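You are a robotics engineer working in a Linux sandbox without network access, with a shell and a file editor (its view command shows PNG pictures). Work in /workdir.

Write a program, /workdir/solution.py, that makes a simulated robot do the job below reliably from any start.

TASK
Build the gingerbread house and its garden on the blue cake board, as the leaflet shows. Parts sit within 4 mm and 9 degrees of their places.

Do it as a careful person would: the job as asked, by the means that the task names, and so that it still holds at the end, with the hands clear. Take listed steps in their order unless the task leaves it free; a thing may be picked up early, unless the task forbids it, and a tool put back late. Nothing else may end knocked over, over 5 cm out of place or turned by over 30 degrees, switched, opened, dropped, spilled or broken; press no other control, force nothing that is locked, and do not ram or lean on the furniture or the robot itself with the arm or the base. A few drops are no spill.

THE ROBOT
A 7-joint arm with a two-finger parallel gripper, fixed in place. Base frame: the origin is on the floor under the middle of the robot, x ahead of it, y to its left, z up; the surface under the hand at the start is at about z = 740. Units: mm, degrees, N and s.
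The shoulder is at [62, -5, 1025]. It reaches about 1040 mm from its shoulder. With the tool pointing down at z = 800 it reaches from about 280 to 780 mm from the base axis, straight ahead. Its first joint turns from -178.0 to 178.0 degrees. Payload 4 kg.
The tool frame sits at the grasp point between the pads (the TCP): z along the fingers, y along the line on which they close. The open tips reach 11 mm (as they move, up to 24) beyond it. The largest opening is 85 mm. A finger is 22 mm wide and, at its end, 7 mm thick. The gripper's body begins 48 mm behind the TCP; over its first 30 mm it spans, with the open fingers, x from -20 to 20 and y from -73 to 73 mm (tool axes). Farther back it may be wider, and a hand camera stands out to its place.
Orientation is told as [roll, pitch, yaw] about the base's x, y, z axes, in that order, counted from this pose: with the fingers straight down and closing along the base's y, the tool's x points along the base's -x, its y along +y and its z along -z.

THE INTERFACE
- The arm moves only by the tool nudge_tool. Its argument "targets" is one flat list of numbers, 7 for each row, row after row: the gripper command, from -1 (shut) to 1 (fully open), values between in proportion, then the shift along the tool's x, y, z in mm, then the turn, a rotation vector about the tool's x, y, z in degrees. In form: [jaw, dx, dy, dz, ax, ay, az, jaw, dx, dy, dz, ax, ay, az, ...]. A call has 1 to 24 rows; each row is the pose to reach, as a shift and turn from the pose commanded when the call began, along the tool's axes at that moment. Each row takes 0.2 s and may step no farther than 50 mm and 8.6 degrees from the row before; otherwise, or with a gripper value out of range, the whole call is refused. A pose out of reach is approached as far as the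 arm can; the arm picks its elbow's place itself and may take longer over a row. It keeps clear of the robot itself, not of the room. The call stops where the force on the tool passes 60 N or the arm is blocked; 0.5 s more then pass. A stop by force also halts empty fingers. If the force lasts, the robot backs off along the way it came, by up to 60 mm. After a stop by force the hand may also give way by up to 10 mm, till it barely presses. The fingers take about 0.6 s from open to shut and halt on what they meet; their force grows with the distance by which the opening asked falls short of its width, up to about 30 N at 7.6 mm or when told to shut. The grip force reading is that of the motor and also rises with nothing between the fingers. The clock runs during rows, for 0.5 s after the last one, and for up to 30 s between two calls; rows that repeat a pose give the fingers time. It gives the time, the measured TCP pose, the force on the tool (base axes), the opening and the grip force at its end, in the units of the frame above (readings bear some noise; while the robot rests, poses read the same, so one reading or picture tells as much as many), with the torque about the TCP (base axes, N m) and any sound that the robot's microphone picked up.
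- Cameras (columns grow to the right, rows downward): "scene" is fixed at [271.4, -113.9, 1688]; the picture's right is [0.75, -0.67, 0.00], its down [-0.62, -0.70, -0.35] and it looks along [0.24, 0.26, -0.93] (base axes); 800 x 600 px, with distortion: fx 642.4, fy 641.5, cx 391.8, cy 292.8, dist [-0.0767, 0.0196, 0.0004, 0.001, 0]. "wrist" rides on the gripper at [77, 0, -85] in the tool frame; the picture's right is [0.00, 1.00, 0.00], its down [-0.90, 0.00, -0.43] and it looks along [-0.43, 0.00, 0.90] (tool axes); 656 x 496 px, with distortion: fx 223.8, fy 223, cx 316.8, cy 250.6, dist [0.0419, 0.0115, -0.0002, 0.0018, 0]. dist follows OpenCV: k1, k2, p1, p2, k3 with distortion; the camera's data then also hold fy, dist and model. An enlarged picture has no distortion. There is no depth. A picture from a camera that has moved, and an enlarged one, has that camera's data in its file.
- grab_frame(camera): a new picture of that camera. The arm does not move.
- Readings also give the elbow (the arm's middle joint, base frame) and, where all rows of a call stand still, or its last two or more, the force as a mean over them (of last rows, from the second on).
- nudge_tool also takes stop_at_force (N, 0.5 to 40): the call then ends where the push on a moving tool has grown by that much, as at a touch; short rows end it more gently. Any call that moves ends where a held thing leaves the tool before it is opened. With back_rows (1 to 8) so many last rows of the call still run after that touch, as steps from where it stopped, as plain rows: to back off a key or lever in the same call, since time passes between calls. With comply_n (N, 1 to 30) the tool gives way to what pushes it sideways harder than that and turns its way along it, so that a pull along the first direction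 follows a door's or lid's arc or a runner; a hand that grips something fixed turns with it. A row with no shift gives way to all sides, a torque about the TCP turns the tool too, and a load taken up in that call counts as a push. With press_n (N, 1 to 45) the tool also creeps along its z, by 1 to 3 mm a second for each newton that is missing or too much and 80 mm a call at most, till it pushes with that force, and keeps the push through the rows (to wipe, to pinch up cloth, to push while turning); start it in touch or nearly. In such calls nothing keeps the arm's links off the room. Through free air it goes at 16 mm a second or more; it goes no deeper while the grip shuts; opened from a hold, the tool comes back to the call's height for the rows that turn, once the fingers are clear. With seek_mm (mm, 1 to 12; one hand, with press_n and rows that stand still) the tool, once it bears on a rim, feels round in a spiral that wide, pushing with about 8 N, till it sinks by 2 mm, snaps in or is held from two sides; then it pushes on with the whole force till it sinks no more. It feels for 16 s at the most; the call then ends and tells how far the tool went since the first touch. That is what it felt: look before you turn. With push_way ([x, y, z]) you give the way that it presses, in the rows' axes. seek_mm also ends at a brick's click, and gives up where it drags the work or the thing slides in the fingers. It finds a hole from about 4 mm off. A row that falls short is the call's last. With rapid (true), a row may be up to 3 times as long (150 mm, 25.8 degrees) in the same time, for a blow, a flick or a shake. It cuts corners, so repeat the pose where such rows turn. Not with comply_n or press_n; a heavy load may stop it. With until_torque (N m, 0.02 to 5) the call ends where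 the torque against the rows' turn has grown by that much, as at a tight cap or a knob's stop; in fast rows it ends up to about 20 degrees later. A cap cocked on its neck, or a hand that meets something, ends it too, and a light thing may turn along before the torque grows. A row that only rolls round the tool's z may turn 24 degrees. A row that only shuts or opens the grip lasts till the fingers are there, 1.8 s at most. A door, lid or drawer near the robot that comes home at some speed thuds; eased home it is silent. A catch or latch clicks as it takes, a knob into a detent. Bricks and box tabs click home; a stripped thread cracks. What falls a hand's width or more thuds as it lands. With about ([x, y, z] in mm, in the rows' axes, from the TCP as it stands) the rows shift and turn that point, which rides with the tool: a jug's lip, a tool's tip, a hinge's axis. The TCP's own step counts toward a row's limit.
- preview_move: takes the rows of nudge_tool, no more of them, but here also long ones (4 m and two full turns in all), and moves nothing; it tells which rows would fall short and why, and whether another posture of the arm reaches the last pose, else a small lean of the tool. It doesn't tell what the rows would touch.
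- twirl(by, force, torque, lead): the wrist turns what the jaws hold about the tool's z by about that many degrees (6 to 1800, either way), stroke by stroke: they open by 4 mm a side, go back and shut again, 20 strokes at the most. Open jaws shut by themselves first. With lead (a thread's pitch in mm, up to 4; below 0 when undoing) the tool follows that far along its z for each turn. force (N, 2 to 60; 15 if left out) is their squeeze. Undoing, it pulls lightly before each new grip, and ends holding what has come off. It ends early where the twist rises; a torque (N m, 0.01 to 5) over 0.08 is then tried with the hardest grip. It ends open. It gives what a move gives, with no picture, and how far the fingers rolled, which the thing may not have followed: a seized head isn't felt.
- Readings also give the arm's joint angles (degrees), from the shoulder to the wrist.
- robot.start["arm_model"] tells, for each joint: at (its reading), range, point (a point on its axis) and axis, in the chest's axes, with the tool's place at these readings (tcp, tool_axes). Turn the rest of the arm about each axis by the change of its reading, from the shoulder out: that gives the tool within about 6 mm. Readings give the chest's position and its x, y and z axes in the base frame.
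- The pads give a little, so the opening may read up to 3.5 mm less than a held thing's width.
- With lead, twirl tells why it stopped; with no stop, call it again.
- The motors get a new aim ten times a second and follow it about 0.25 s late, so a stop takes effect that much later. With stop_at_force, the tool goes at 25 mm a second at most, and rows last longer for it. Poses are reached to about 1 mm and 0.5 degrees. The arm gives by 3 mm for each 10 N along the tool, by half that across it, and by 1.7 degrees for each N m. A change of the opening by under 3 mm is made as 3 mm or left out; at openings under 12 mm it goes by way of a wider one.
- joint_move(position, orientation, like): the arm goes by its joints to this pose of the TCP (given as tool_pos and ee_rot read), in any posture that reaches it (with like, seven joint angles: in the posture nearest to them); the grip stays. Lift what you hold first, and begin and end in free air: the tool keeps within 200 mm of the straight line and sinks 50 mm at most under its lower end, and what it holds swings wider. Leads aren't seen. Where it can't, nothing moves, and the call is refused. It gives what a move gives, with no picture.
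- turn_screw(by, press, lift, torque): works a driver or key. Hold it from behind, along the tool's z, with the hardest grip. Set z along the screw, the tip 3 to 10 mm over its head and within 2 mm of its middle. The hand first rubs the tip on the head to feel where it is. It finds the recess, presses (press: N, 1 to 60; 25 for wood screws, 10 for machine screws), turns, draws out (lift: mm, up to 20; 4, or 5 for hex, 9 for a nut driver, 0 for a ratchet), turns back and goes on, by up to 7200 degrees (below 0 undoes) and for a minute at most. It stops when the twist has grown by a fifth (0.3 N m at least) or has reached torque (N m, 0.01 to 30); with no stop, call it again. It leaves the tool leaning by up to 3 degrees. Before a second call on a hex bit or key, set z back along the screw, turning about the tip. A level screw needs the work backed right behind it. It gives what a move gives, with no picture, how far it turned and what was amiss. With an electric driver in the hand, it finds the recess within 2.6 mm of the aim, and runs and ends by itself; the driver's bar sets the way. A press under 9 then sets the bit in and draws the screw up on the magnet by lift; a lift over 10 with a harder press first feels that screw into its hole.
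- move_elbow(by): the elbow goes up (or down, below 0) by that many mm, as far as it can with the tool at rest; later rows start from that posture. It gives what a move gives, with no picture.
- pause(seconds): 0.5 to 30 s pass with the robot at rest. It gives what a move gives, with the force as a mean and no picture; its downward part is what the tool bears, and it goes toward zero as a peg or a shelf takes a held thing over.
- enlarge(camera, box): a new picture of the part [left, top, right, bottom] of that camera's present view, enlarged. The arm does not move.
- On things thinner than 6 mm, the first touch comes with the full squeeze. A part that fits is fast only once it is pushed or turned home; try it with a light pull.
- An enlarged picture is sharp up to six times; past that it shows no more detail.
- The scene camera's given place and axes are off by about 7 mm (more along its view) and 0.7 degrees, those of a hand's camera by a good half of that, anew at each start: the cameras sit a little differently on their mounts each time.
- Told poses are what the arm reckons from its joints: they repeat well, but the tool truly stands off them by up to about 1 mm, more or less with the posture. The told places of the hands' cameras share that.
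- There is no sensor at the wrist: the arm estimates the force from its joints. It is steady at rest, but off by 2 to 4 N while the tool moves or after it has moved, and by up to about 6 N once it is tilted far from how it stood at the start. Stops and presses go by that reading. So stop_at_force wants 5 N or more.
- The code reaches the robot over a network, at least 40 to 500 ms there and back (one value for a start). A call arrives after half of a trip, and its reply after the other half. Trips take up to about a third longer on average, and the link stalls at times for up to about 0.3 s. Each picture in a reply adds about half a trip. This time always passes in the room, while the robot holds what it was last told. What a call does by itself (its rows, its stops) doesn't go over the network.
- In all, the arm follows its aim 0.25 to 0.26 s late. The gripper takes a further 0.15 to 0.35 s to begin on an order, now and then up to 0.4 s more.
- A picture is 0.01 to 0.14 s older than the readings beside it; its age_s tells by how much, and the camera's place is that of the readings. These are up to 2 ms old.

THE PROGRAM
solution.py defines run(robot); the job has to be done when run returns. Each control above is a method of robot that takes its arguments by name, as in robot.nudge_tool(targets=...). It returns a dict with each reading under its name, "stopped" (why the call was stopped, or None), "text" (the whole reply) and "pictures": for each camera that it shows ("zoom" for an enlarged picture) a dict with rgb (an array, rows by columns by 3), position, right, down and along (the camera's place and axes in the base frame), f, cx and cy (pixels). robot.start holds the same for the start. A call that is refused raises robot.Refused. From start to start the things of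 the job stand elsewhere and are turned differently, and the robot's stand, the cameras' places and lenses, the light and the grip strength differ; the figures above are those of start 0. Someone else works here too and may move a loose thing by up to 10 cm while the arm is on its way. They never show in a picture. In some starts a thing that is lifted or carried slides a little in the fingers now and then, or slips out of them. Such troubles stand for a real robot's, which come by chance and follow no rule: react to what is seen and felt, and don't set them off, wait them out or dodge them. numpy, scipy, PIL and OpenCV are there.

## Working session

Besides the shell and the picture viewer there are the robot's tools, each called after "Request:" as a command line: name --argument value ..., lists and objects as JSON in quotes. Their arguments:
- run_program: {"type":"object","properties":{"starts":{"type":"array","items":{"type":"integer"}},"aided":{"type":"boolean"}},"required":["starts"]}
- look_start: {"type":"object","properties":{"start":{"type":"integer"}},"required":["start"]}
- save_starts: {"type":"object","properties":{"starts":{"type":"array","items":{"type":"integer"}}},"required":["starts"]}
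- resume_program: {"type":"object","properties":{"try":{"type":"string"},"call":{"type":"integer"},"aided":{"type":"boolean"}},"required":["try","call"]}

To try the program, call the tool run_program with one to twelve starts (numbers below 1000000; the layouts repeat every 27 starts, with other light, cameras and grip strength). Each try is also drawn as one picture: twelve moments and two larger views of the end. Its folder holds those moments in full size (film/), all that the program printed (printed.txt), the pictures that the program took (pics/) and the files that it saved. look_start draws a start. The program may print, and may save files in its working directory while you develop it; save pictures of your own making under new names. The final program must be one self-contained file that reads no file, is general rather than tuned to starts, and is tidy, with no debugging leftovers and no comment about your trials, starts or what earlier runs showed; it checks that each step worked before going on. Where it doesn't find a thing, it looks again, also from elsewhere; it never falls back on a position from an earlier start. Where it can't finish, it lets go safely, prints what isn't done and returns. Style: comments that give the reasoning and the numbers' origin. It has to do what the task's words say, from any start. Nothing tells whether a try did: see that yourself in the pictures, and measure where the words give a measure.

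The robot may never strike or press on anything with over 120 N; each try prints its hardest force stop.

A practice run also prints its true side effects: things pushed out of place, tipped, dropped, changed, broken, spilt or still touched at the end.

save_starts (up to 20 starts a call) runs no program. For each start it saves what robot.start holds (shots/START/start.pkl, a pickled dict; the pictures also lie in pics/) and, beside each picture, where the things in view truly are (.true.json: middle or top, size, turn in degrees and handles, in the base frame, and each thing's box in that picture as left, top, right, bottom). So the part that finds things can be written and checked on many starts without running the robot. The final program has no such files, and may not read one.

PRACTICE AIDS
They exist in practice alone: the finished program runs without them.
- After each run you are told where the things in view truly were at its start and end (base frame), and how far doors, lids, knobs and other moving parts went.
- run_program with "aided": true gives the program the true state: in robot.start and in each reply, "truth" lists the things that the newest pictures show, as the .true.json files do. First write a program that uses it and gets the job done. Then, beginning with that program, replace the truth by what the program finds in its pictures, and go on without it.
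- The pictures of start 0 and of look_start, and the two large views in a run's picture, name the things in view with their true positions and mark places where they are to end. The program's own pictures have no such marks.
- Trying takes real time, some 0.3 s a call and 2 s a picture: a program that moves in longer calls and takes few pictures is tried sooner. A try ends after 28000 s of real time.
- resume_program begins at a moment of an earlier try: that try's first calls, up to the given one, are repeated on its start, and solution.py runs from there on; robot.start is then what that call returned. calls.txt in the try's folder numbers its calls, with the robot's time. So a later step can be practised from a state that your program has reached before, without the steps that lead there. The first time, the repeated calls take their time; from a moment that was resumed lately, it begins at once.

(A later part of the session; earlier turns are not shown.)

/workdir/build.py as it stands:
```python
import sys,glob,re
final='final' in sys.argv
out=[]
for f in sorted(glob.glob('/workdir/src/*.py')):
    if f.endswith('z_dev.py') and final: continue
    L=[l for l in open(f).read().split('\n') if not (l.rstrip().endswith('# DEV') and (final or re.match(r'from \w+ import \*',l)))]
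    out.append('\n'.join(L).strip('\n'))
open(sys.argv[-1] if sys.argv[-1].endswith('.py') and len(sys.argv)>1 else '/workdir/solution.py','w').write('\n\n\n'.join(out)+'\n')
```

Request:
run_program --starts '[2030,2027,2028,2031]' --aided true

```text
start 2030: the program ran to its end; ended at 189 s after 75 calls; force stops 0; side effects: none; picture: runs/101_start2030/film.png
truly, at the start (base frame, mm): blue cake board middle [399.0, 557.0, 754.0], turned 129.0 degrees; gingerbread window gable middle [251.0, 737.0, 803.0], turned -46.0 degrees; gingerbread door gable middle [284.0, 768.0, 803.0], turned -46.0 degrees; gingerbread side piece middle [89.0, 581.0, 781.0], turned -46.0 degrees; gingerbread side piece middle [122.0, 612.0, 781.0], turned -46.0 degrees; gingerbread roof piece middle [492.0, 325.0, 762.0], turned 45.0 degrees; gingerbread roof piece middle [557.0, 390.0, 762.0], turned 45.0 degrees; gingerbread chimney middle [628.0, 489.0, 758.0], turned -51.0 degrees; forked tree half middle [186.0, 674.0, 783.0], turned -46.0 degrees; pointed tree half middle [219.0, 705.0, 793.0], turned -46.0 degrees; gingerbread figure middle [154.0, 643.0, 783.0], turned -46.0 degrees; red lollipop middle [645.0, 411.0, 784.0], turned -45.0 degrees; yellow lollipop middle [600.0, 452.0, 757.0], turned -53.0 degrees; gingerbread fence middle [418.0, 251.0, 766.0], turned -45.0 degrees; gingerbread fence middle [448.0, 281.0, 766.0], turned -45.0 degrees; slotted holder middle [186.0, 674.0, 749.0], turned -46.0 degrees
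truly, at the end (base frame, mm): blue cake board middle [399.0, 557.0, 754.0], turned 129.0 degrees; gingerbread window gable middle [251.0, 737.0, 803.0], turned -46.0 degrees; gingerbread door gable middle [284.0, 768.0, 803.0], turned -46.0 degrees; gingerbread side piece middle [89.0, 581.0, 781.0], turned -46.0 degrees; gingerbread side piece middle [122.0, 612.0, 781.0], turned -46.0 degrees; gingerbread roof piece middle [492.0, 325.0, 762.0], turned 45.0 degrees; gingerbread roof piece middle [557.0, 390.0, 762.0], turned 45.0 degrees; gingerbread chimney middle [628.0, 489.0, 758.0], turned -51.0 degrees; forked tree half middle [186.0, 674.0, 783.0], turned -46.0 degrees; pointed tree half middle [219.0, 705.0, 793.0], turned -46.0 degrees; gingerbread figure middle [154.0, 643.0, 783.0], turned -46.0 degrees; red lollipop middle [645.0, 411.0, 784.0], turned -45.0 degrees; yellow lollipop middle [599.0, 452.0, 757.0], turned -53.0 degrees; gingerbread fence middle [522.0, 563.0, 770.0], turned 129.0 degrees; gingerbread fence middle [431.0, 674.0, 770.0], turned 129.0 degrees; peg block middle [537.0, 141.0, 760.0], turned -45.0 degrees
All parts are in their places.

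start 2027: the program ran to its end; ended at 185 s after 69 calls; force stops 0; side effects: none; picture: runs/101_start2027/film.png
truly, at the start (base frame, mm): blue cake board middle [508.0, 214.0, 754.0], turned 10.0 degrees; gingerbread window gable middle [603.0, 438.0, 803.0], turned -90.0 degrees; gingerbread door gable middle [648.0, 438.0, 803.0], turned -90.0 degrees; gingerbread side piece middle [378.0, 438.0, 781.0], turned -90.0 degrees; gingerbread side piece middle [423.0, 438.0, 781.0], turned -90.0 degrees; gingerbread roof piece middle [478.0, -18.0, 762.0], turned 0.0 degrees; gingerbread roof piece middle [570.0, -18.0, 762.0], turned 0.0 degrees; gingerbread chimney middle [648.0, -18.0, 768.0], turned -90.0 degrees; forked tree half middle [513.0, 438.0, 783.0], turned -90.0 degrees; pointed tree half middle [558.0, 438.0, 793.0], turned -90.0 degrees; gingerbread figure middle [468.0, 438.0, 783.0], turned -90.0 degrees; red lollipop middle [647.0, -66.0, 784.0], turned -90.0 degrees; yellow lollipop middle [650.0, 27.0, 784.0], turned -90.0 degrees; gingerbread fence middle [373.0, -18.0, 766.0], turned -90.0 degrees; gingerbread fence middle [415.0, -18.0, 766.0], turned -90.0 degrees; flat holder middle [513.0, -18.0, 752.0], turned -90.0 degrees
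truly, at the end (base frame, mm): blue cake board middle [508.0, 214.0, 754.0], turned 10.0 degrees; gingerbread window gable middle [603.0, 438.0, 803.0], turned -90.0 degrees; gingerbread door gable middle [648.0, 438.0, 803.0], turned -90.0 degrees; gingerbread side piece middle [378.0, 438.0, 781.0], turned -90.0 degrees; gingerbread side piece middle [423.0, 438.0, 781.0], turned -90.0 degrees; gingerbread roof piece middle [478.0, -18.0, 762.0], turned 0.0 degrees; gingerbread roof piece middle [570.0, -18.0, 762.0], turned 0.0 degrees; gingerbread chimney middle [648.0, -18.0, 768.0], turned -90.0 degrees; forked tree half middle [513.0, 438.0, 783.0], turned -90.0 degrees; pointed tree half middle [558.0, 438.0, 793.0], turned -90.0 degrees; gingerbread figure middle [468.0, 438.0, 783.0], turned -90.0 degrees; red lollipop middle [647.0, -66.0, 784.0], turned -90.0 degrees; yellow lollipop middle [649.0, 27.0, 784.0], turned -90.0 degrees; gingerbread fence middle [453.0, 105.0, 770.0], turned 10.0 degrees; gingerbread fence middle [595.0, 130.0, 770.0], turned 10.0 degrees
All parts are in their places.

start 2028: the program ran to its end; ended at 191 s after 70 calls; force stops 0; side effects: none; picture: runs/101_start2028/film.png
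truly, at the start (base frame, mm): blue cake board middle [293.0, 503.0, 754.0], turned -46.0 degrees; gingerbread window gable middle [161.0, 723.0, 803.0], turned -44.0 degrees; gingerbread door gable middle [192.0, 755.0, 803.0], turned -44.0 degrees; gingerbread side piece middle [3.0, 562.0, 781.0], turned -44.0 degrees; gingerbread side piece middle [35.0, 594.0, 781.0], turned -44.0 degrees; gingerbread roof piece middle [421.0, 325.0, 762.0], turned 45.0 degrees; gingerbread roof piece middle [486.0, 390.0, 762.0], turned 45.0 degrees; gingerbread chimney middle [542.0, 445.0, 768.0], turned -45.0 degrees; forked tree half middle [98.0, 659.0, 783.0], turned -44.0 degrees; pointed tree half middle [129.0, 691.0, 793.0], turned -44.0 degrees; gingerbread figure middle [66.0, 626.0, 783.0], turned -44.0 degrees; red lollipop middle [574.0, 411.0, 784.0], turned -45.0 degrees; yellow lollipop middle [511.0, 478.0, 784.0], turned -45.0 degrees; gingerbread fence middle [347.0, 251.0, 766.0], turned -45.0 degrees; gingerbread fence middle [377.0, 281.0, 766.0], turned -45.0 degrees; flat holder middle [446.0, 350.0, 752.0], turned -45.0 degrees
truly, at the end (base frame, mm): blue cake board middle [293.0, 503.0, 754.0], turned -46.0 degrees; gingerbread window gable middle [161.0, 723.0, 803.0], turned -44.0 degrees; gingerbread door gable middle [192.0, 755.0, 803.0], turned -44.0 degrees; gingerbread side piece middle [3.0, 562.0, 781.0], turned -44.0 degrees; gingerbread side piece middle [35.0, 594.0, 781.0], turned -44.0 degrees; gingerbread roof piece middle [421.0, 325.0, 762.0], turned 45.0 degrees; gingerbread roof piece middle [487.0, 390.0, 762.0], turned 45.0 degrees; gingerbread chimney middle [542.0, 446.0, 768.0], turned -45.0 degrees; forked tree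 half middle [98.0, 659.0, 783.0], turned -44.0 degrees; pointed tree half middle [129.0, 691.0, 793.0], turned -44.0 degrees; gingerbread figure middle [66.0, 626.0, 783.0], turned -44.0 degrees; red lollipop middle [575.0, 411.0, 784.0], turned -45.0 degrees; yellow lollipop middle [511.0, 478.0, 784.0], turned -45.0 degrees; gingerbread fence middle [173.0, 486.0, 770.0], turned 134.0 degrees; gingerbread fence middle [273.0, 383.0, 770.0], turned 134.0 degrees; peg block middle [467.0, 141.0, 760.0], turned -45.0 degrees
All parts are in their places.

start 2031: the program ran to its end; ended at 184 s after 72 calls; force stops 0; side effects: none; picture: runs/101_start2031/film.png
truly, at the start (base frame, mm): blue cake board middle [578.0, 207.0, 754.0], turned -88.0 degrees; gingerbread window gable middle [578.0, 429.0, 803.0], turned -92.0 degrees; gingerbread door gable middle [623.0, 427.0, 803.0], turned -92.0 degrees; gingerbread side piece middle [353.0, 436.0, 781.0], turned -92.0 degrees; gingerbread side piece middle [398.0, 435.0, 781.0], turned -92.0 degrees; gingerbread roof piece middle [478.0, -18.0, 762.0], turned 0.0 degrees; gingerbread roof piece middle [570.0, -18.0, 762.0], turned 0.0 degrees; gingerbread chimney middle [648.0, -18.0, 768.0], turned -90.0 degrees; forked tree half middle [488.0, 432.0, 783.0], turned -92.0 degrees; pointed tree half middle [533.0, 430.0, 793.0], turned -92.0 degrees; gingerbread figure middle [443.0, 433.0, 783.0], turned -92.0 degrees; red lollipop middle [647.0, -66.0, 784.0], turned -90.0 degrees; yellow lollipop middle [650.0, 27.0, 784.0], turned -90.0 degrees; gingerbread fence middle [373.0, -18.0, 766.0], turned -90.0 degrees; gingerbread fence middle [415.0, -18.0, 766.0], turned -90.0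 degrees; folded t-shirt middle [563.0, -203.0, 771.0], turned -89.0 degrees
truly, at the end (base frame, mm): blue cake board middle [578.0, 207.0, 754.0], turned -88.0 degrees; gingerbread window gable middle [578.0, 429.0, 803.0], turned -92.0 degrees; gingerbread door gable middle [623.0, 427.0, 803.0], turned -92.0 degrees; gingerbread side piece middle [353.0, 436.0, 781.0], turned -92.0 degrees; gingerbread side piece middle [398.0, 435.0, 781.0], turned -92.0 degrees; gingerbread roof piece middle [477.0, -18.0, 762.0], turned 0.0 degrees; gingerbread roof piece middle [569.0, -18.0, 762.0], turned 0.0 degrees; gingerbread chimney middle [647.0, -18.0, 768.0], turned -90.0 degrees; forked tree half middle [488.0, 432.0, 783.0], turned -92.0 degrees; pointed tree half middle [533.0, 430.0, 793.0], turned -92.0 degrees; gingerbread figure middle [443.0, 433.0, 783.0], turned -92.0 degrees; red lollipop middle [647.0, -66.0, 784.0], turned -90.0 degrees; yellow lollipop middle [649.0, 26.0, 784.0], turned -90.0 degrees; gingerbread fence middle [477.0, 274.0, 770.0], turned 92.0 degrees; gingerbread fence middle [483.0, 130.0, 770.0], turned 92.0 degrees; flat holder middle [512.0, -18.0, 752.0], turned -90.0 degrees
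All parts are in their places.
```

```bash
cd /workdir; for s in 2030 2027 2028 2031; do echo == $s; grep -E "plan |pinch|hold q|seated|\] left [0-9]|SETBACK|off by" runs/101_start$s/log.txt | cut -c1-140; done
```

```text
== 2030
[66/39] plan left fence 7.87 board w 7.00 tilts 40.04 39.98
[96/40] pinch 7.00 0.40 7.10 0.60
[98/40] pinch 7.00 0.75 6.80 3.40
[110/40] hold q0.96/0.94 s0.49 n21 [-0.28 -0.36 -0.14 -0.12  0.22 -0.12] true-est [-0.7  0.7 -0.7] tilt 1/0 yaw 129.0/-51
[113/40] hold q1.00/1.00 s0.45 n21 [-0.1  -0.37 -0.07 -0.12  0.18 -0.12] true-est [-0.4 -0.7 -0.9] tilt 1/0 yaw 129.0/-51
[113/40] off by 1.27 0.29
[116/40] seated 0.91 0.31
[124/42] left 1.25 0.49 TRUE [-0.7 -1.4 -0.6] tilt 0
[124/43] plan right fence 6.15 board w 7.00 tilts 35.01 35.00
[144/43] pinch 7.00 0.40 7.50 0.20
[146/43] pinch 7.00 0.75 7.10 0.10
[149/43] pinch 7.00 0.85 7.10 1.60
[151/43] pinch 7.00 0.95 6.80 3.60
[162/43] hold q1.00/1.00 s0.73 n61 [-0.24 -0.47  0.15  0.05 -0.07 -0.27] true-est [-0.3  0.  -0.5] tilt 1/0 yaw 129.0/-51
[164/43] hold q1.00/1.00 s0.73 n60 [-0.19 -0.45  0.16  0.04 -0.06 -0.27] true-est [ 0.4  0.2 -0.2] tilt 0/0 yaw 129.0/-51
[164/44] off by 0.77 0.14
[168/44] seated 0.47 0.10
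[176/45] left 1.07 0.34 TRUE [-1.  -0.4 -0.6] tilt 0
== 2027
[75/29] plan left fence 8.12 board w 7.00 tilts 0.08 0.02
[95/30] pinch 7.00 0.40 7.50 0.10
[98/30] pinch 7.00 0.75 7.20 0.00
[101/30] pinch 7.00 0.85 6.70 1.80
[108/30] hold q0.97/0.94 s0.59 n38 [ 0.08  0.66 -0.44  0.12 -0.12 -0.12] true-est [-0.4  0.5 -0.8] tilt 1/0 yaw 10.0/-170
[111/30] hold q0.99/0.97 s0.55 n31 [ 0.02  0.65 -0.4   0.1  -0.11 -0.12] true-est [-0.7 -0.1 -0.7] tilt 1/0 yaw 10.0/-170
[111/30] off by 0.37 0.24
[116/30] seated 1.30 0.16
[127/32] left 1.05 0.15 TRUE [-0.9  0.1 -0.6] tilt 0
[127/33] plan right fence 6.10 board w 7.00 tilts 35.04 35.00
[145/33] pinch 7.00 0.40 7.20 3.40
[153/33] hold q1.00/1.00 s0.77 n56 [-0.19  0.54 -0.17 -0.01  0.26  0.19] true-est [-0.8  0.4  0.2] tilt 0/0 yaw 10.0/-170
[156/33] hold q1.00/1.00 s0.76 n56 [-0.1   0.5  -0.09 -0.01  0.24  0.19] true-est [-0.7  0.1 -0.2] tilt 0/0 yaw 10.0/-170
[156/34] off by 0.60 0.25
[160/34] seated 0.57 0.17
[170/35] left 1.01 0.55 TRUE [-0.8  0.2 -0.6] tilt 0
== 2028
[73/32] plan left fence 8.10 board w 7.00 tilts 0.00 0.07
[101/33] pinch 7.00 0.40 7.10 2.90
[111/33] hold q1.00/1.00 s0.60 n38 [-0.3   0.38  0.06  0.22  0.18  0.17] true-est [-1.3 -0.8 -0.5] tilt 0/0 yaw 134.0/-46
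[113/33] hold q1.00/1.00 s0.61 n40 [-0.22  0.33  0.04  0.24  0.18  0.16] true-est [-1.6 -0.8 -0.4] tilt 0/0 yaw 134.0/-46
[113/33] off by 0.51 0.10
[117/33] seated 0.67 0.14
[126/35] left 1.13 0.24 TRUE [ 0.4  0.2 -0.6] tilt 0
[126/36] plan right fence 5.53 board w 7.00 tilts 35.04 35.00
[152/37] pinch 7.00 0.40 7.10 4.10
[166/37] hold q0.97/0.95 s0.53 n32 [-0.28  0.3  -0.92  0.17  0.19 -0.03] true-est [-0.5 -0.4 -0.7] tilt 1/0 yaw 134.0/-46
[168/37] hold q1.00/1.00 s0.56 n32 [-0.41  0.31 -0.87  0.17  0.21 -0.02] true-est [-0.8 -0.   0.2] tilt 1/0 yaw 134.0/-46
[168/37] off by 0.78 0.25
[172/37] seated 0.91 0.15
[179/39] left 1.38 1.28 TRUE [-0.2 -0.2 -0.6] tilt 0
== 2031
[76/31] plan left fence 8.12 board w 7.00 tilts 0.11 0.01
[101/32] pinch 7.00 0.40 6.70 1.10
[103/32] pinch 7.00 0.75 7.20 2.70
[113/32] hold q1.00/1.00 s0.64 n41 [ 0.11 -0.21  0.02  0.07  0.3  -0.11] true-est [-0.3  0.2 -0.4] tilt 1/0 yaw 92.0/-88
[115/32] hold q1.00/1.00 s0.64 n41 [-0.04 -0.2   0.08  0.09  0.31 -0.12] true-est [-1.   0.3 -0.6] tilt 0/0 yaw 92.0/-88
[115/32] off by 0.33 0.14
[120/32] seated 0.97 0.20
[126/34] left 1.14 0.43 TRUE [ 1.  -0.3 -0.6] tilt 0
[126/35] plan right fence 6.55 board w 7.00 tilts 34.99 35.00
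[141/35] pinch 7.00 0.40 7.20 3.20
[155/36] hold q0.97/0.95 s0.58 n29 [-0.29 -0.4  -0.21 -0.07 -0.14  0.16] true-est [-0.5  0.5 -0.6] tilt 1/0 yaw 92.0/-88
[157/36] hold q1.00/1.00 s0.53 n29 [-0.31 -0.46 -0.2  -0.09 -0.13  0.19] true-est [-0.5  0.4 -1.4] tilt 1/0 yaw 92.0/-88
[157/36] off by 0.68 0.26
[161/36] seated 0.54 0.19
[171/38] left 1.24 0.25 TRUE [ 1.2  0.  -0.6] tilt 0
```

View /tmp/m1.jpg

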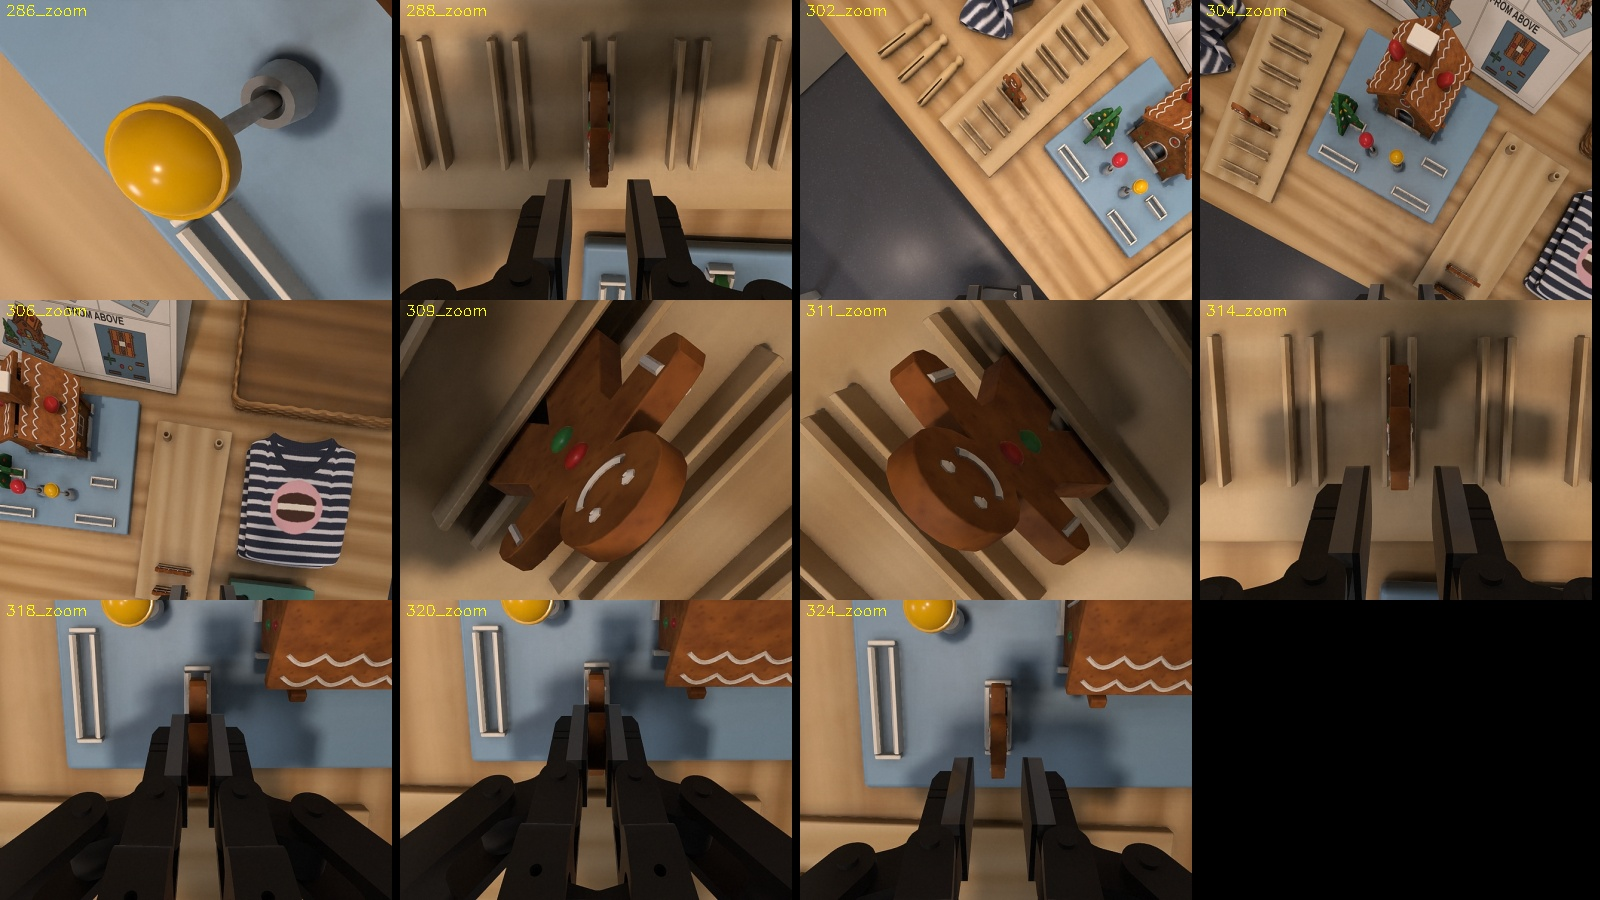

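```bash
cd /workdir && python build.py final && python dev/unused.py solution.py; grep -n -i -E "DEV|MODE|truth|debug|imwrite|pickle|open\(" solution.py | head -20; awk 'length>120' solution.py | wc -l; wc -l solution.py; cp solution.py bak/solution_final_102.py; rm -rf bak/src_102; cp -r src bak/src_102; diff bak/solution_final_099.py solution.py
```

```text
unused def run 2473
2481 lines
3:Each thing is modelled as a solid, and is found by fitting its edges to pictures of the hand camera.
898:    """The arm's kinematics, from the model that the robot gives at the start."""
901:        model = start["arm_model"]
904:        self.at = np.radians(model["at"])
906:        self.low, self.high = (np.radians(model["range"]) + np.radians([8, -8])).T
907:        self.axes, self.points = unit(np.array(model["axis"]) @ chest[:3, :3].T), apply(chest, model["point"])
909:        self.tool[:3, :3] = Rotation.from_matrix(chest[:3, :3] @ np.transpose(model["tool_axes"])).as_matrix()
910:        self.tool[:3, 3] = apply(chest, model["tcp"])
0
2480 solution.py
1203,1207c1203,1209
< def plate_kind(solid, height, bites, across=None, stages=(28, 15)):
<     """A plate is held by its faces at this height. Where that can't be done, it is held by
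<     its ends: across gives the height and the width there. The last stage clears the rails
<     (9.5 mm high) or the parts between which it goes down."""
<     held = grips(height * Z, Y, THICK, FACES, either_way(0, 15, 30, 45, 55, 65), bites)
---
> def plate_kind(solid, height, bites, across=None, stages=(28, 15), beside=()):
>     """A plate is held by its faces at this height, in the middle or so far beside it. Where that
>     can't be done, it is held by its ends: across gives the height and the width there. The last
>     stage clears the rails (9.5 mm high) or the parts between which it goes down."""
>     tilts = either_way(0, 15, 30, 35, 40, 45, 55, 65)
>     held = [grip for x in either_way(0, *beside)
>             for grip in grips(x * X + height * Z, Y, THICK, FACES, tilts, bites, cost=abs(x) / 16)]
1330c1332,1334
<     figure, fence = plate_kind(FIGURE, 54, [11, 8], (40.7, 50)), plate_kind(FENCE, 22, [8, 6], (19, 64))
---
>     figure = plate_kind(FIGURE, 54, [11, 8], (40.7, 50))
>     # Held under its outer pickets, a fence keeps a slanted hand clear of the lollipops.
>     fence = plate_kind(FENCE, 22, [8, 6], (19, 64), beside=(16, 24))
```

Request:
run_program --starts '[2057,2032,2033,2034,2035,2036]'

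```text
start 2057: the program ran to its end; ended at 774 s after 314 calls; force stops 0; side effects: none; picture: runs/102_start2057/film.png
truly, at the start (base frame, mm): blue cake board middle [399.0, 557.0, 754.0], turned 129.0 degrees; gingerbread window gable middle [251.0, 737.0, 803.0], turned -46.0 degrees; gingerbread door gable middle [284.0, 768.0, 803.0], turned -46.0 degrees; gingerbread side piece middle [89.0, 581.0, 781.0], turned -46.0 degrees; gingerbread side piece middle [121.0, 612.0, 781.0], turned -46.0 degrees; gingerbread roof piece middle [492.0, 325.0, 762.0], turned 45.0 degrees; gingerbread roof piece middle [557.0, 390.0, 762.0], turned 45.0 degrees; gingerbread chimney middle [628.0, 489.0, 758.0], turned -51.0 degrees; forked tree half middle [186.0, 674.0, 783.0], turned -46.0 degrees; pointed tree half middle [219.0, 705.0, 793.0], turned -46.0 degrees; gingerbread figure middle [154.0, 643.0, 783.0], turned -46.0 degrees; red lollipop middle [645.0, 411.0, 784.0], turned -45.0 degrees; yellow lollipop middle [599.0, 452.0, 757.0], turned -53.0 degrees; gingerbread fence middle [418.0, 251.0, 766.0], turned -45.0 degrees; gingerbread fence middle [448.0, 281.0, 766.0], turned -45.0 degrees; dolly peg middle [35.0, 672.0, 747.0], turned -40.0 degrees
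truly, at the end (base frame, mm): blue cake board middle [399.0, 557.0, 754.0], turned 129.0 degrees; gingerbread window gable middle [329.0, 500.0, 807.0], turned -51.0 degrees; gingerbread door gable middle [390.0, 549.0, 807.0], turned -51.0 degrees; gingerbread side piece middle [386.0, 490.0, 785.0], turned -141.0 degrees; gingerbread side piece middle [332.0, 560.0, 785.0], turned -141.0 degrees; gingerbread roof piece middle [383.0, 496.0, 847.0], turned 129.0 degrees; gingerbread roof piece middle [336.0, 553.0, 847.0], turned 129.0 degrees; gingerbread chimney middle [359.0, 524.0, 875.0], turned -51.0 degrees; forked tree half middle [480.0, 510.0, 787.0], turned -51.0 degrees; pointed tree half middle [480.0, 510.0, 797.0], turned -141.0 degrees; gingerbread figure middle [371.0, 639.0, 787.0], turned -51.0 degrees; red lollipop middle [459.0, 575.0, 788.0], turned -36.0 degrees; yellow lollipop middle [431.0, 610.0, 788.0], turned 122.0 degrees; gingerbread fence middle [522.0, 563.0, 770.0], turned 129.0 degrees; gingerbread fence middle [430.0, 676.0, 770.0], turned 129.0 degrees; peg block middle [537.0, 142.0, 760.0], turned -45.0 degrees
All parts are in their places.

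start 2032: the program ran to its end; ended at 684 s after 283 calls; force stops 0; side effects: none; picture: runs/102_start2032/film.png
truly, at the start (base frame, mm): blue cake board middle [263.0, 485.0, 754.0], turned -143.0 degrees; gingerbread window gable middle [187.0, 736.0, 803.0], turned -45.0 degrees; gingerbread door gable middle [219.0, 768.0, 803.0], turned -45.0 degrees; gingerbread side piece middle [28.0, 577.0, 781.0], turned -45.0 degrees; gingerbread side piece middle [60.0, 609.0, 781.0], turned -45.0 degrees; gingerbread roof piece middle [421.0, 325.0, 762.0], turned 45.0 degrees; gingerbread roof piece middle [486.0, 390.0, 762.0], turned 45.0 degrees; gingerbread chimney middle [542.0, 446.0, 768.0], turned -45.0 degrees; forked tree half middle [124.0, 672.0, 783.0], turned -45.0 degrees; pointed tree half middle [155.0, 704.0, 793.0], turned -45.0 degrees; gingerbread figure middle [92.0, 641.0, 783.0], turned -45.0 degrees; red lollipop middle [574.0, 411.0, 784.0], turned -45.0 degrees; yellow lollipop middle [511.0, 479.0, 784.0], turned -45.0 degrees; gingerbread fence middle [347.0, 251.0, 766.0], turned -45.0 degrees; gingerbread fence middle [377.0, 281.0, 766.0], turned -45.0 degrees; dolly peg middle [-36.0, 672.0, 747.0], turned -40.0 degrees
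truly, at the end (base frame, mm): blue cake board middle [263.0, 485.0, 754.0], turned -143.0 degrees; gingerbread window gable middle [317.0, 412.0, 807.0], turned -143.0 degrees; gingerbread door gable middle [271.0, 475.0, 807.0], turned -143.0 degrees; gingerbread side piece middle [258.0, 418.0, 785.0], turned -54.0 degrees; gingerbread roof piece middle [324.0, 466.0, 847.0], turned 37.0 degrees; gingerbread roof piece middle [264.0, 421.0, 847.0], turned 37.0 degrees; gingerbread chimney middle [294.0, 444.0, 875.0], turned 37.0 degrees; forked tree half middle [315.0, 564.0, 787.0], turned -143.0 degrees; pointed tree half middle [315.0, 564.0, 797.0], turned -53.0 degrees; gingerbread figure middle [179.0, 460.0, 787.0], turned -144.0 degrees; red lollipop middle [248.0, 547.0, 788.0], turned -8.0 degrees; yellow lollipop middle [212.0, 520.0, 788.0], turned -23.0 degrees; gingerbread fence middle [147.0, 522.0, 770.0], turned 37.0 degrees; flat holder middle [446.0, 350.0, 752.0], turned -45.0 degrees; slotted holder middle [124.0, 672.0, 749.0], turned -45.0 degrees; dolly peg middle [-36.0, 672.0, 747.0], turned -40.0 degrees
All parts are in their places.

start 2033: the program ran to its end; ended at 690 s after 300 calls; force stops 0; side effects: none; picture: runs/102_start2033/film.png
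truly, at the start (base frame, mm): blue cake board middle [532.0, 266.0, 754.0], turned -92.0 degrees; gingerbread window gable middle [603.0, 488.0, 803.0], turned -90.0 degrees; gingerbread door gable middle [648.0, 488.0, 803.0], turned -90.0 degrees; gingerbread side piece middle [378.0, 488.0, 781.0], turned -90.0 degrees; gingerbread side piece middle [423.0, 488.0, 781.0], turned -90.0 degrees; gingerbread roof piece middle [478.0, 32.0, 762.0], turned 0.0 degrees; gingerbread roof piece middle [570.0, 32.0, 762.0], turned 0.0 degrees; gingerbread chimney middle [648.0, 32.0, 768.0], turned -90.0 degrees; forked tree half middle [513.0, 488.0, 783.0], turned -90.0 degrees; pointed tree half middle [558.0, 488.0, 793.0], turned -90.0 degrees; gingerbread figure middle [468.0, 488.0, 783.0], turned -90.0 degrees; red lollipop middle [647.0, -16.0, 784.0], turned -90.0 degrees; yellow lollipop middle [640.0, 128.0, 747.0], turned -80.0 degrees; gingerbread fence middle [373.0, 32.0, 766.0], turned -90.0 degrees; gingerbread fence middle [415.0, 32.0, 766.0], turned -90.0 degrees; slotted holder middle [513.0, 488.0, 749.0], turned -90.0 degrees
truly, at the end (base frame, mm): blue cake board middle [532.0, 266.0, 754.0], turned -92.0 degrees; gingerbread window gable middle [623.0, 262.0, 807.0], turned -93.0 degrees; gingerbread door gable middle [545.0, 265.0, 807.0], turned -92.0 degrees; gingerbread side piece middle [585.0, 308.0, 785.0], turned 178.0 degrees; gingerbread side piece middle [581.0, 220.0, 785.0], turned 178.0 degrees; gingerbread roof piece middle [584.0, 301.0, 847.0], turned 88.0 degrees; gingerbread roof piece middle [581.0, 226.0, 847.0], turned 88.0 degrees; gingerbread chimney middle [583.0, 263.0, 875.0], turned -92.0 degrees; forked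 tree half middle [503.0, 355.0, 787.0], turned -93.0 degrees; pointed tree half middle [503.0, 355.0, 797.0], turned 178.0 degrees; gingerbread figure middle [498.0, 185.0, 787.0], turned -93.0 degrees; red lollipop middle [476.0, 290.0, 788.0], turned -47.0 degrees; yellow lollipop middle [470.0, 244.0, 788.0], turned -48.0 degrees; gingerbread fence middle [437.0, 342.0, 770.0], turned -92.0 degrees; gingerbread fence middle [430.0, 198.0, 770.0], turned -92.0 degrees; flat holder middle [512.0, 32.0, 752.0], turned -90.0 degrees
All parts are in their places.

start 2034: the program ran to its end; ended at 624 s after 294 calls; force stops 0; side effects: none; picture: runs/102_start2034/film.png
truly, at the start (base frame, mm): blue cake board middle [319.0, 552.0, 754.0], turned -43.0 degrees; gingerbread window gable middle [171.0, 718.0, 803.0], turned -49.0 degrees; gingerbread door gable middle [205.0, 748.0, 803.0], turned -49.0 degrees; gingerbread side piece middle [2.0, 570.0, 781.0], turned -49.0 degrees; gingerbread side piece middle [36.0, 600.0, 781.0], turned -49.0 degrees; gingerbread roof piece middle [421.0, 325.0, 762.0], turned 45.0 degrees; gingerbread roof piece middle [486.0, 390.0, 762.0], turned 45.0 degrees; gingerbread chimney middle [542.0, 446.0, 768.0], turned -45.0 degrees; forked tree half middle [104.0, 659.0, 783.0], turned -49.0 degrees; pointed tree half middle [137.0, 689.0, 793.0], turned -49.0 degrees; gingerbread figure middle [70.0, 629.0, 783.0], turned -49.0 degrees; red lollipop middle [574.0, 411.0, 784.0], turned -45.0 degrees; yellow lollipop middle [486.0, 483.0, 753.0], turned 5.0 degrees; gingerbread fence middle [347.0, 251.0, 766.0], turned -45.0 degrees; gingerbread fence middle [377.0, 281.0, 766.0], turned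 -45.0 degrees; folded t-shirt middle [612.0, 255.0, 771.0], turned -44.0 degrees
truly, at the end (base frame, mm): blue cake board middle [319.0, 552.0, 754.0], turned -43.0 degrees; gingerbread window gable middle [381.0, 619.0, 807.0], turned -43.0 degrees; gingerbread door gable middle [328.0, 561.0, 807.0], turned -43.0 degrees; gingerbread roof piece middle [328.0, 616.0, 847.0], turned 137.0 degrees; gingerbread roof piece middle [383.0, 565.0, 847.0], turned 137.0 degrees; gingerbread chimney middle [355.0, 590.0, 875.0], turned 137.0 degrees; forked tree half middle [233.0, 588.0, 787.0], turned -43.0 degrees; pointed tree half middle [234.0, 588.0, 797.0], turned -133.0 degrees; gingerbread figure middle [360.0, 473.0, 787.0], turned -43.0 degrees; red lollipop middle [262.0, 525.0, 788.0], turned -13.0 degrees; yellow lollipop middle [298.0, 494.0, 788.0], turned 14.0 degrees; gingerbread fence middle [200.0, 529.0, 770.0], turned 137.0 degrees; gingerbread fence middle [306.0, 431.0, 770.0], turned 137.0 degrees; slotted holder middle [104.0, 659.0, 749.0], turned -49.0 degrees; dolly peg middle [-36.0, 672.0, 747.0], turned -40.0 degrees
All parts are in their places.

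start 2035: the program ran to its end; ended at 810 s after 313 calls; force stops 0; side effects: none; picture: runs/102_start2035/film.png
truly, at the start (base frame, mm): blue cake board middle [334.0, 502.0, 754.0], turned -44.0 degrees; gingerbread window gable middle [223.0, 701.0, 803.0], turned -45.0 degrees; gingerbread door gable middle [254.0, 733.0, 803.0], turned -45.0 degrees; gingerbread side piece middle [64.0, 542.0, 781.0], turned -45.0 degrees; gingerbread side piece middle [95.0, 573.0, 781.0], turned -45.0 degrees; gingerbread roof piece middle [457.0, 290.0, 762.0], turned 45.0 degrees; gingerbread roof piece middle [522.0, 355.0, 762.0], turned 45.0 degrees; gingerbread chimney middle [595.0, 472.0, 751.0], turned 118.0 degrees; forked tree half middle [159.0, 637.0, 783.0], turned -45.0 degrees; pointed tree half middle [191.0, 669.0, 793.0], turned -45.0 degrees; gingerbread figure middle [127.0, 605.0, 783.0], turned -45.0 degrees; red lollipop middle [610.0, 376.0, 784.0], turned -45.0 degrees; yellow lollipop middle [521.0, 439.0, 755.0], turned 42.0 degrees; gingerbread fence middle [383.0, 216.0, 766.0], turned -45.0 degrees; gingerbread fence middle [412.0, 245.0, 766.0], turned -45.0 degrees; peg block middle [502.0, 106.0, 760.0], turned -45.0 degrees
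truly, at the end (base frame, mm): blue cake board middle [334.0, 502.0, 754.0], turned -44.0 degrees; gingerbread window gable middle [398.0, 567.0, 807.0], turned -44.0 degrees; gingerbread door gable middle [343.0, 511.0, 807.0], turned -45.0 degrees; gingerbread side piece middle [339.0, 570.0, 785.0], turned -134.0 degrees; gingerbread roof piece middle [344.0, 565.0, 847.0], turned 136.0 degrees; gingerbread roof piece middle [397.0, 512.0, 847.0], turned 136.0 degrees; gingerbread chimney middle [370.0, 538.0, 875.0], turned 136.0 degrees; forked tree half middle [249.0, 539.0, 787.0], turned -44.0 degrees; pointed tree half middle [249.0, 540.0, 797.0], turned -134.0 degrees; gingerbread figure middle [372.0, 422.0, 787.0], turned -44.0 degrees; red lollipop middle [275.0, 476.0, 788.0], turned -15.0 degrees; yellow lollipop middle [312.0, 441.0, 788.0], turned 148.0 degrees; gingerbread fence middle [214.0, 481.0, 770.0], turned 136.0 degrees; gingerbread fence middle [317.0, 381.0, 770.0], turned 136.0 degrees; dolly peg middle [-1.0, 637.0, 747.0], turned -40.0 degrees; slotted holder middle [159.0, 637.0, 749.0], turned -45.0 degrees
All parts are in their places.

start 2036: the program ran to its end; ended at 573 s after 289 calls; force stops 0; side effects: none; picture: runs/102_start2036/film.png
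truly, at the start (base frame, mm): blue cake board middle [529.0, 258.0, 754.0], turned -86.0 degrees; gingerbread window gable middle [531.0, 483.0, 803.0], turned -93.0 degrees; gingerbread door gable middle [576.0, 481.0, 803.0], turned -93.0 degrees; gingerbread side piece middle [306.0, 494.0, 781.0], turned -93.0 degrees; gingerbread side piece middle [351.0, 492.0, 781.0], turned -93.0 degrees; gingerbread roof piece middle [416.0, 38.0, 762.0], turned 0.0 degrees; gingerbread roof piece middle [508.0, 37.0, 762.0], turned 0.0 degrees; gingerbread chimney middle [586.0, 37.0, 768.0], turned -90.0 degrees; forked tree half middle [441.0, 487.0, 783.0], turned -93.0 degrees; pointed tree half middle [486.0, 485.0, 793.0], turned -93.0 degrees; gingerbread figure middle [396.0, 490.0, 783.0], turned -93.0 degrees; red lollipop middle [585.0, -11.0, 784.0], turned -90.0 degrees; yellow lollipop middle [587.0, 82.0, 784.0], turned -90.0 degrees; gingerbread fence middle [311.0, 38.0, 766.0], turned -90.0 degrees; gingerbread fence middle [353.0, 38.0, 766.0], turned -90.0 degrees; flat holder middle [451.0, 37.0, 752.0], turned -90.0 degrees
truly, at the end (base frame, mm): blue cake board middle [529.0, 258.0, 754.0], turned -86.0 degrees; gingerbread window gable middle [620.0, 263.0, 807.0], turned -86.0 degrees; gingerbread door gable middle [542.0, 258.0, 807.0], turned -86.0 degrees; gingerbread roof piece middle [579.0, 298.0, 847.0], turned -86.0 degrees; gingerbread roof piece middle [584.0, 224.0, 847.0], turned 94.0 degrees; gingerbread chimney middle [581.0, 261.0, 875.0], turned -86.0 degrees; forked tree half middle [492.0, 343.0, 787.0], turned -86.0 degrees; pointed tree half middle [492.0, 343.0, 797.0], turned -177.0 degrees; gingerbread figure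 middle [504.0, 174.0, 787.0], turned -86.0 degrees; red lollipop middle [469.0, 282.0, 788.0], turned -56.0 degrees; yellow lollipop middle [470.0, 232.0, 788.0], turned -71.0 degrees; gingerbread fence middle [427.0, 324.0, 770.0], turned -86.0 degrees; gingerbread fence middle [435.0, 180.0, 770.0], turned -87.0 degrees; slotted holder middle [441.0, 487.0, 749.0], turned -93.0 degrees
All parts are in their places.
```

View /workdir/runs/102_start2057/film.png

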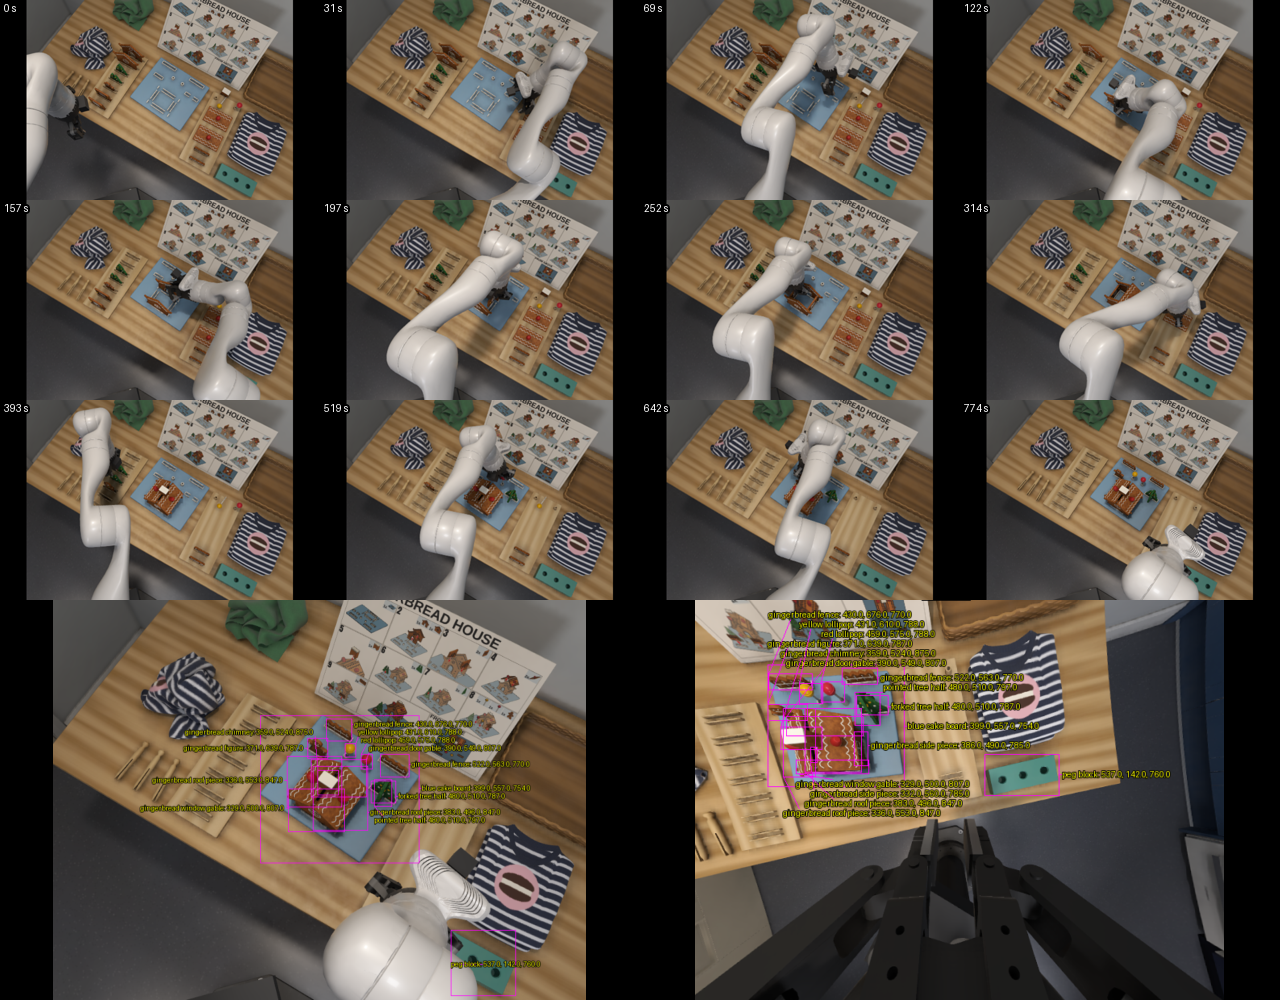

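```bash
cd /workdir && cat dev/endcheck.py | head -60; for s in 2057 2032 2033 2034 2035 2036; do echo "== $s"; cat runs/102_start$s/printed.txt | head -20; done
```

```text
"""usage: endcheck.py < lines 'start: name x y z turn; ...' (board first)"""
import sys,numpy as np
G={'W':[(0,91,807,0)],'D':[(0,13,807,0)],'S':[(-44,52,785,90),(44,52,785,90)],'R':[(-37.5,52,847,0),(37.5,52,847,0)],
   'C':[(0,52,875,0)],'TF':[(-88,-32,787,0)],'TP':[(-88,-32,797,90)],'M':[(82,-30,787,0)],'LR':[(-24,-58,788,None)],'LY':[(24,-58,788,None)],
   'F':[(-72,-98,770,0),(72,-98,770,0)]}
for line in sys.stdin:
    if not line.strip(): continue
    s,rest=line.split(':'); items=[i.split() for i in rest.split(';')]
    b=np.array(items[0][1:],float); a=np.radians(b[3]); R=np.array([[np.cos(a),np.sin(a)],[-np.sin(a),np.cos(a)]])
    out=[];worst=(0,0)
    for it in items[1:]:
        v=np.array(it[1:],float); p=np.r_[R@(v[:2]-b[:2]),v[2]]
        d,g=min(((np.linalg.norm(p-g[:3]),g) for g in G[it[0]]),key=lambda x:x[0])
        t=0 if g[3] is None else abs((v[3]-b[3]-g[3]+90)%180-90)
        out.append(f'{it[0]} {d:.1f}/{t:.0f}'); worst=(max(worst[0],d),max(worst[1],t))
    print(s,'worst %.1f mm %.0f deg |'%worst,', '.join(out))
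== 2057
All parts are in their places.
== 2032
All parts are in their places.
== 2033
All parts are in their places.
== 2034
All parts are in their places.
== 2035
All parts are in their places.
== 2036
All parts are in their places.
```

```bash
cd /workdir && python dev/endcheck.py <<'EOF'
2057: B 399 557 754 129; W 329 500 807 -51; D 390 549 807 -51; S 386 490 785 -141; S 332 560 785 -141; R 383 496 847 129; R 336 553 847 129; C 359 524 875 -51; TF 480 510 787 -51; TP 480 510 797 -141; M 371 639 787 -51; LR 459 575 788 0; LY 431 610 788 0; F 522 563 770 129; F 430 676 770 129
2032: B 263 485 754 -143; W 317 412 807 -143; D 271 475 807 -143; S 258 418 785 -54; R 324 466 847 37; R 264 421 847 37; C 294 444 875 37; TF 315 564 787 -143; TP 315 564 797 -53; M 179 460 787 -144; LR 248 547 788 0; LY 212 520 788 0; F 147 522 770 37
2033: B 532 266 754 -92; W 623 262 807 -93; D 545 265 807 -92; S 585 308 785 178; S 581 220 785 178; R 584 301 847 88; R 581 226 847 88; C 583 263 875 -92; TF 503 355 787 -93; TP 503 355 797 178; M 498 185 787 -93; LR 476 290 788 0; LY 470 244 788 0; F 437 342 770 -92; F 430 198 770 -92
2034: B 319 552 754 -43; W 381 619 807 -43; D 328 561 807 -43; R 328 616 847 137; R 383 565 847 137; C 355 590 875 137; TF 233 588 787 -43; TP 234 588 797 -133; M 360 473 787 -43; LR 262 525 788 0; LY 298 494 788 0; F 200 529 770 137; F 306 431 770 137
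2035: B 334 502 754 -44; W 398 567 807 -44; D 343 511 807 -45; S 339 570 785 -134; R 344 565 847 136; R 397 512 847 136; C 370 538 875 136; TF 249 539 787 -44; TP 249 540 797 -134; M 372 422 787 -44; LR 275 476 788 0; LY 312 441 788 0; F 214 481 770 136; F 317 381 770 136
2036: B 529 258 754 -86; W 620 263 807 -86; D 542 258 807 -86; R 579 298 847 -86; R 584 224 847 94; C 581 261 875 -86; TF 492 343 787 -86; TP 492 343 797 -177; M 504 174 787 -86; LR 469 282 788 0; LY 470 232 788 0; F 427 324 770 -86; F 435 180 770 -87
EOF
```

```text
2057 worst 3.0 mm 0 deg | W 0.8/0, D 1.1/0, S 0.3/0, S 1.9/0, R 1.2/0, R 1.1/0, C 0.5/0, TF 1.5/0, TP 1.5/0, M 0.7/0, LR 0.2/0, LY 3.0/0, F 1.6/0, F 1.4/0
2032 worst 4.4 mm 1 deg | W 0.8/0, D 0.4/0, S 1.5/1, R 0.2/0, R 0.4/0, C 0.6/0, TF 1.1/0, TP 1.1/0, M 0.6/1, LR 1.4/0, LY 4.4/0, F 2.1/0
2033 worst 3.2 mm 1 deg | W 0.8/1, D 0.5/0, S 0.5/0, S 1.4/0, R 1.4/0, R 1.8/0, C 1.5/0, TF 0.1/1, TP 0.1/0, M 1.2/1, LR 2.3/0, LY 3.2/0, F 0.8/0, F 1.6/0
2034 worst 1.9 mm 0 deg | W 0.5/0, D 0.5/0, R 1.0/0, R 1.2/0, C 0.5/0, TF 0.6/0, TP 1.3/0, M 1.9/0, LR 1.0/0, LY 1.3/0, F 0.7/0, F 1.2/0
2035 worst 2.8 mm 1 deg | W 0.9/0, D 0.4/1, S 0.5/0, R 1.0/0, R 1.4/0, C 1.4/0, TF 1.2/0, TP 0.5/0, M 1.5/0, LR 1.7/0, LY 2.8/0, F 0.5/0, F 0.9/0
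2036 worst 4.1 mm 1 deg | W 1.4/0, D 0.9/0, R 1.3/0, R 0.6/0, C 0.6/0, TF 1.2/0, TP 1.2/1, M 0.8/0, LR 4.1/0, LY 3.4/0, F 1.3/0, F 1.4/1
```

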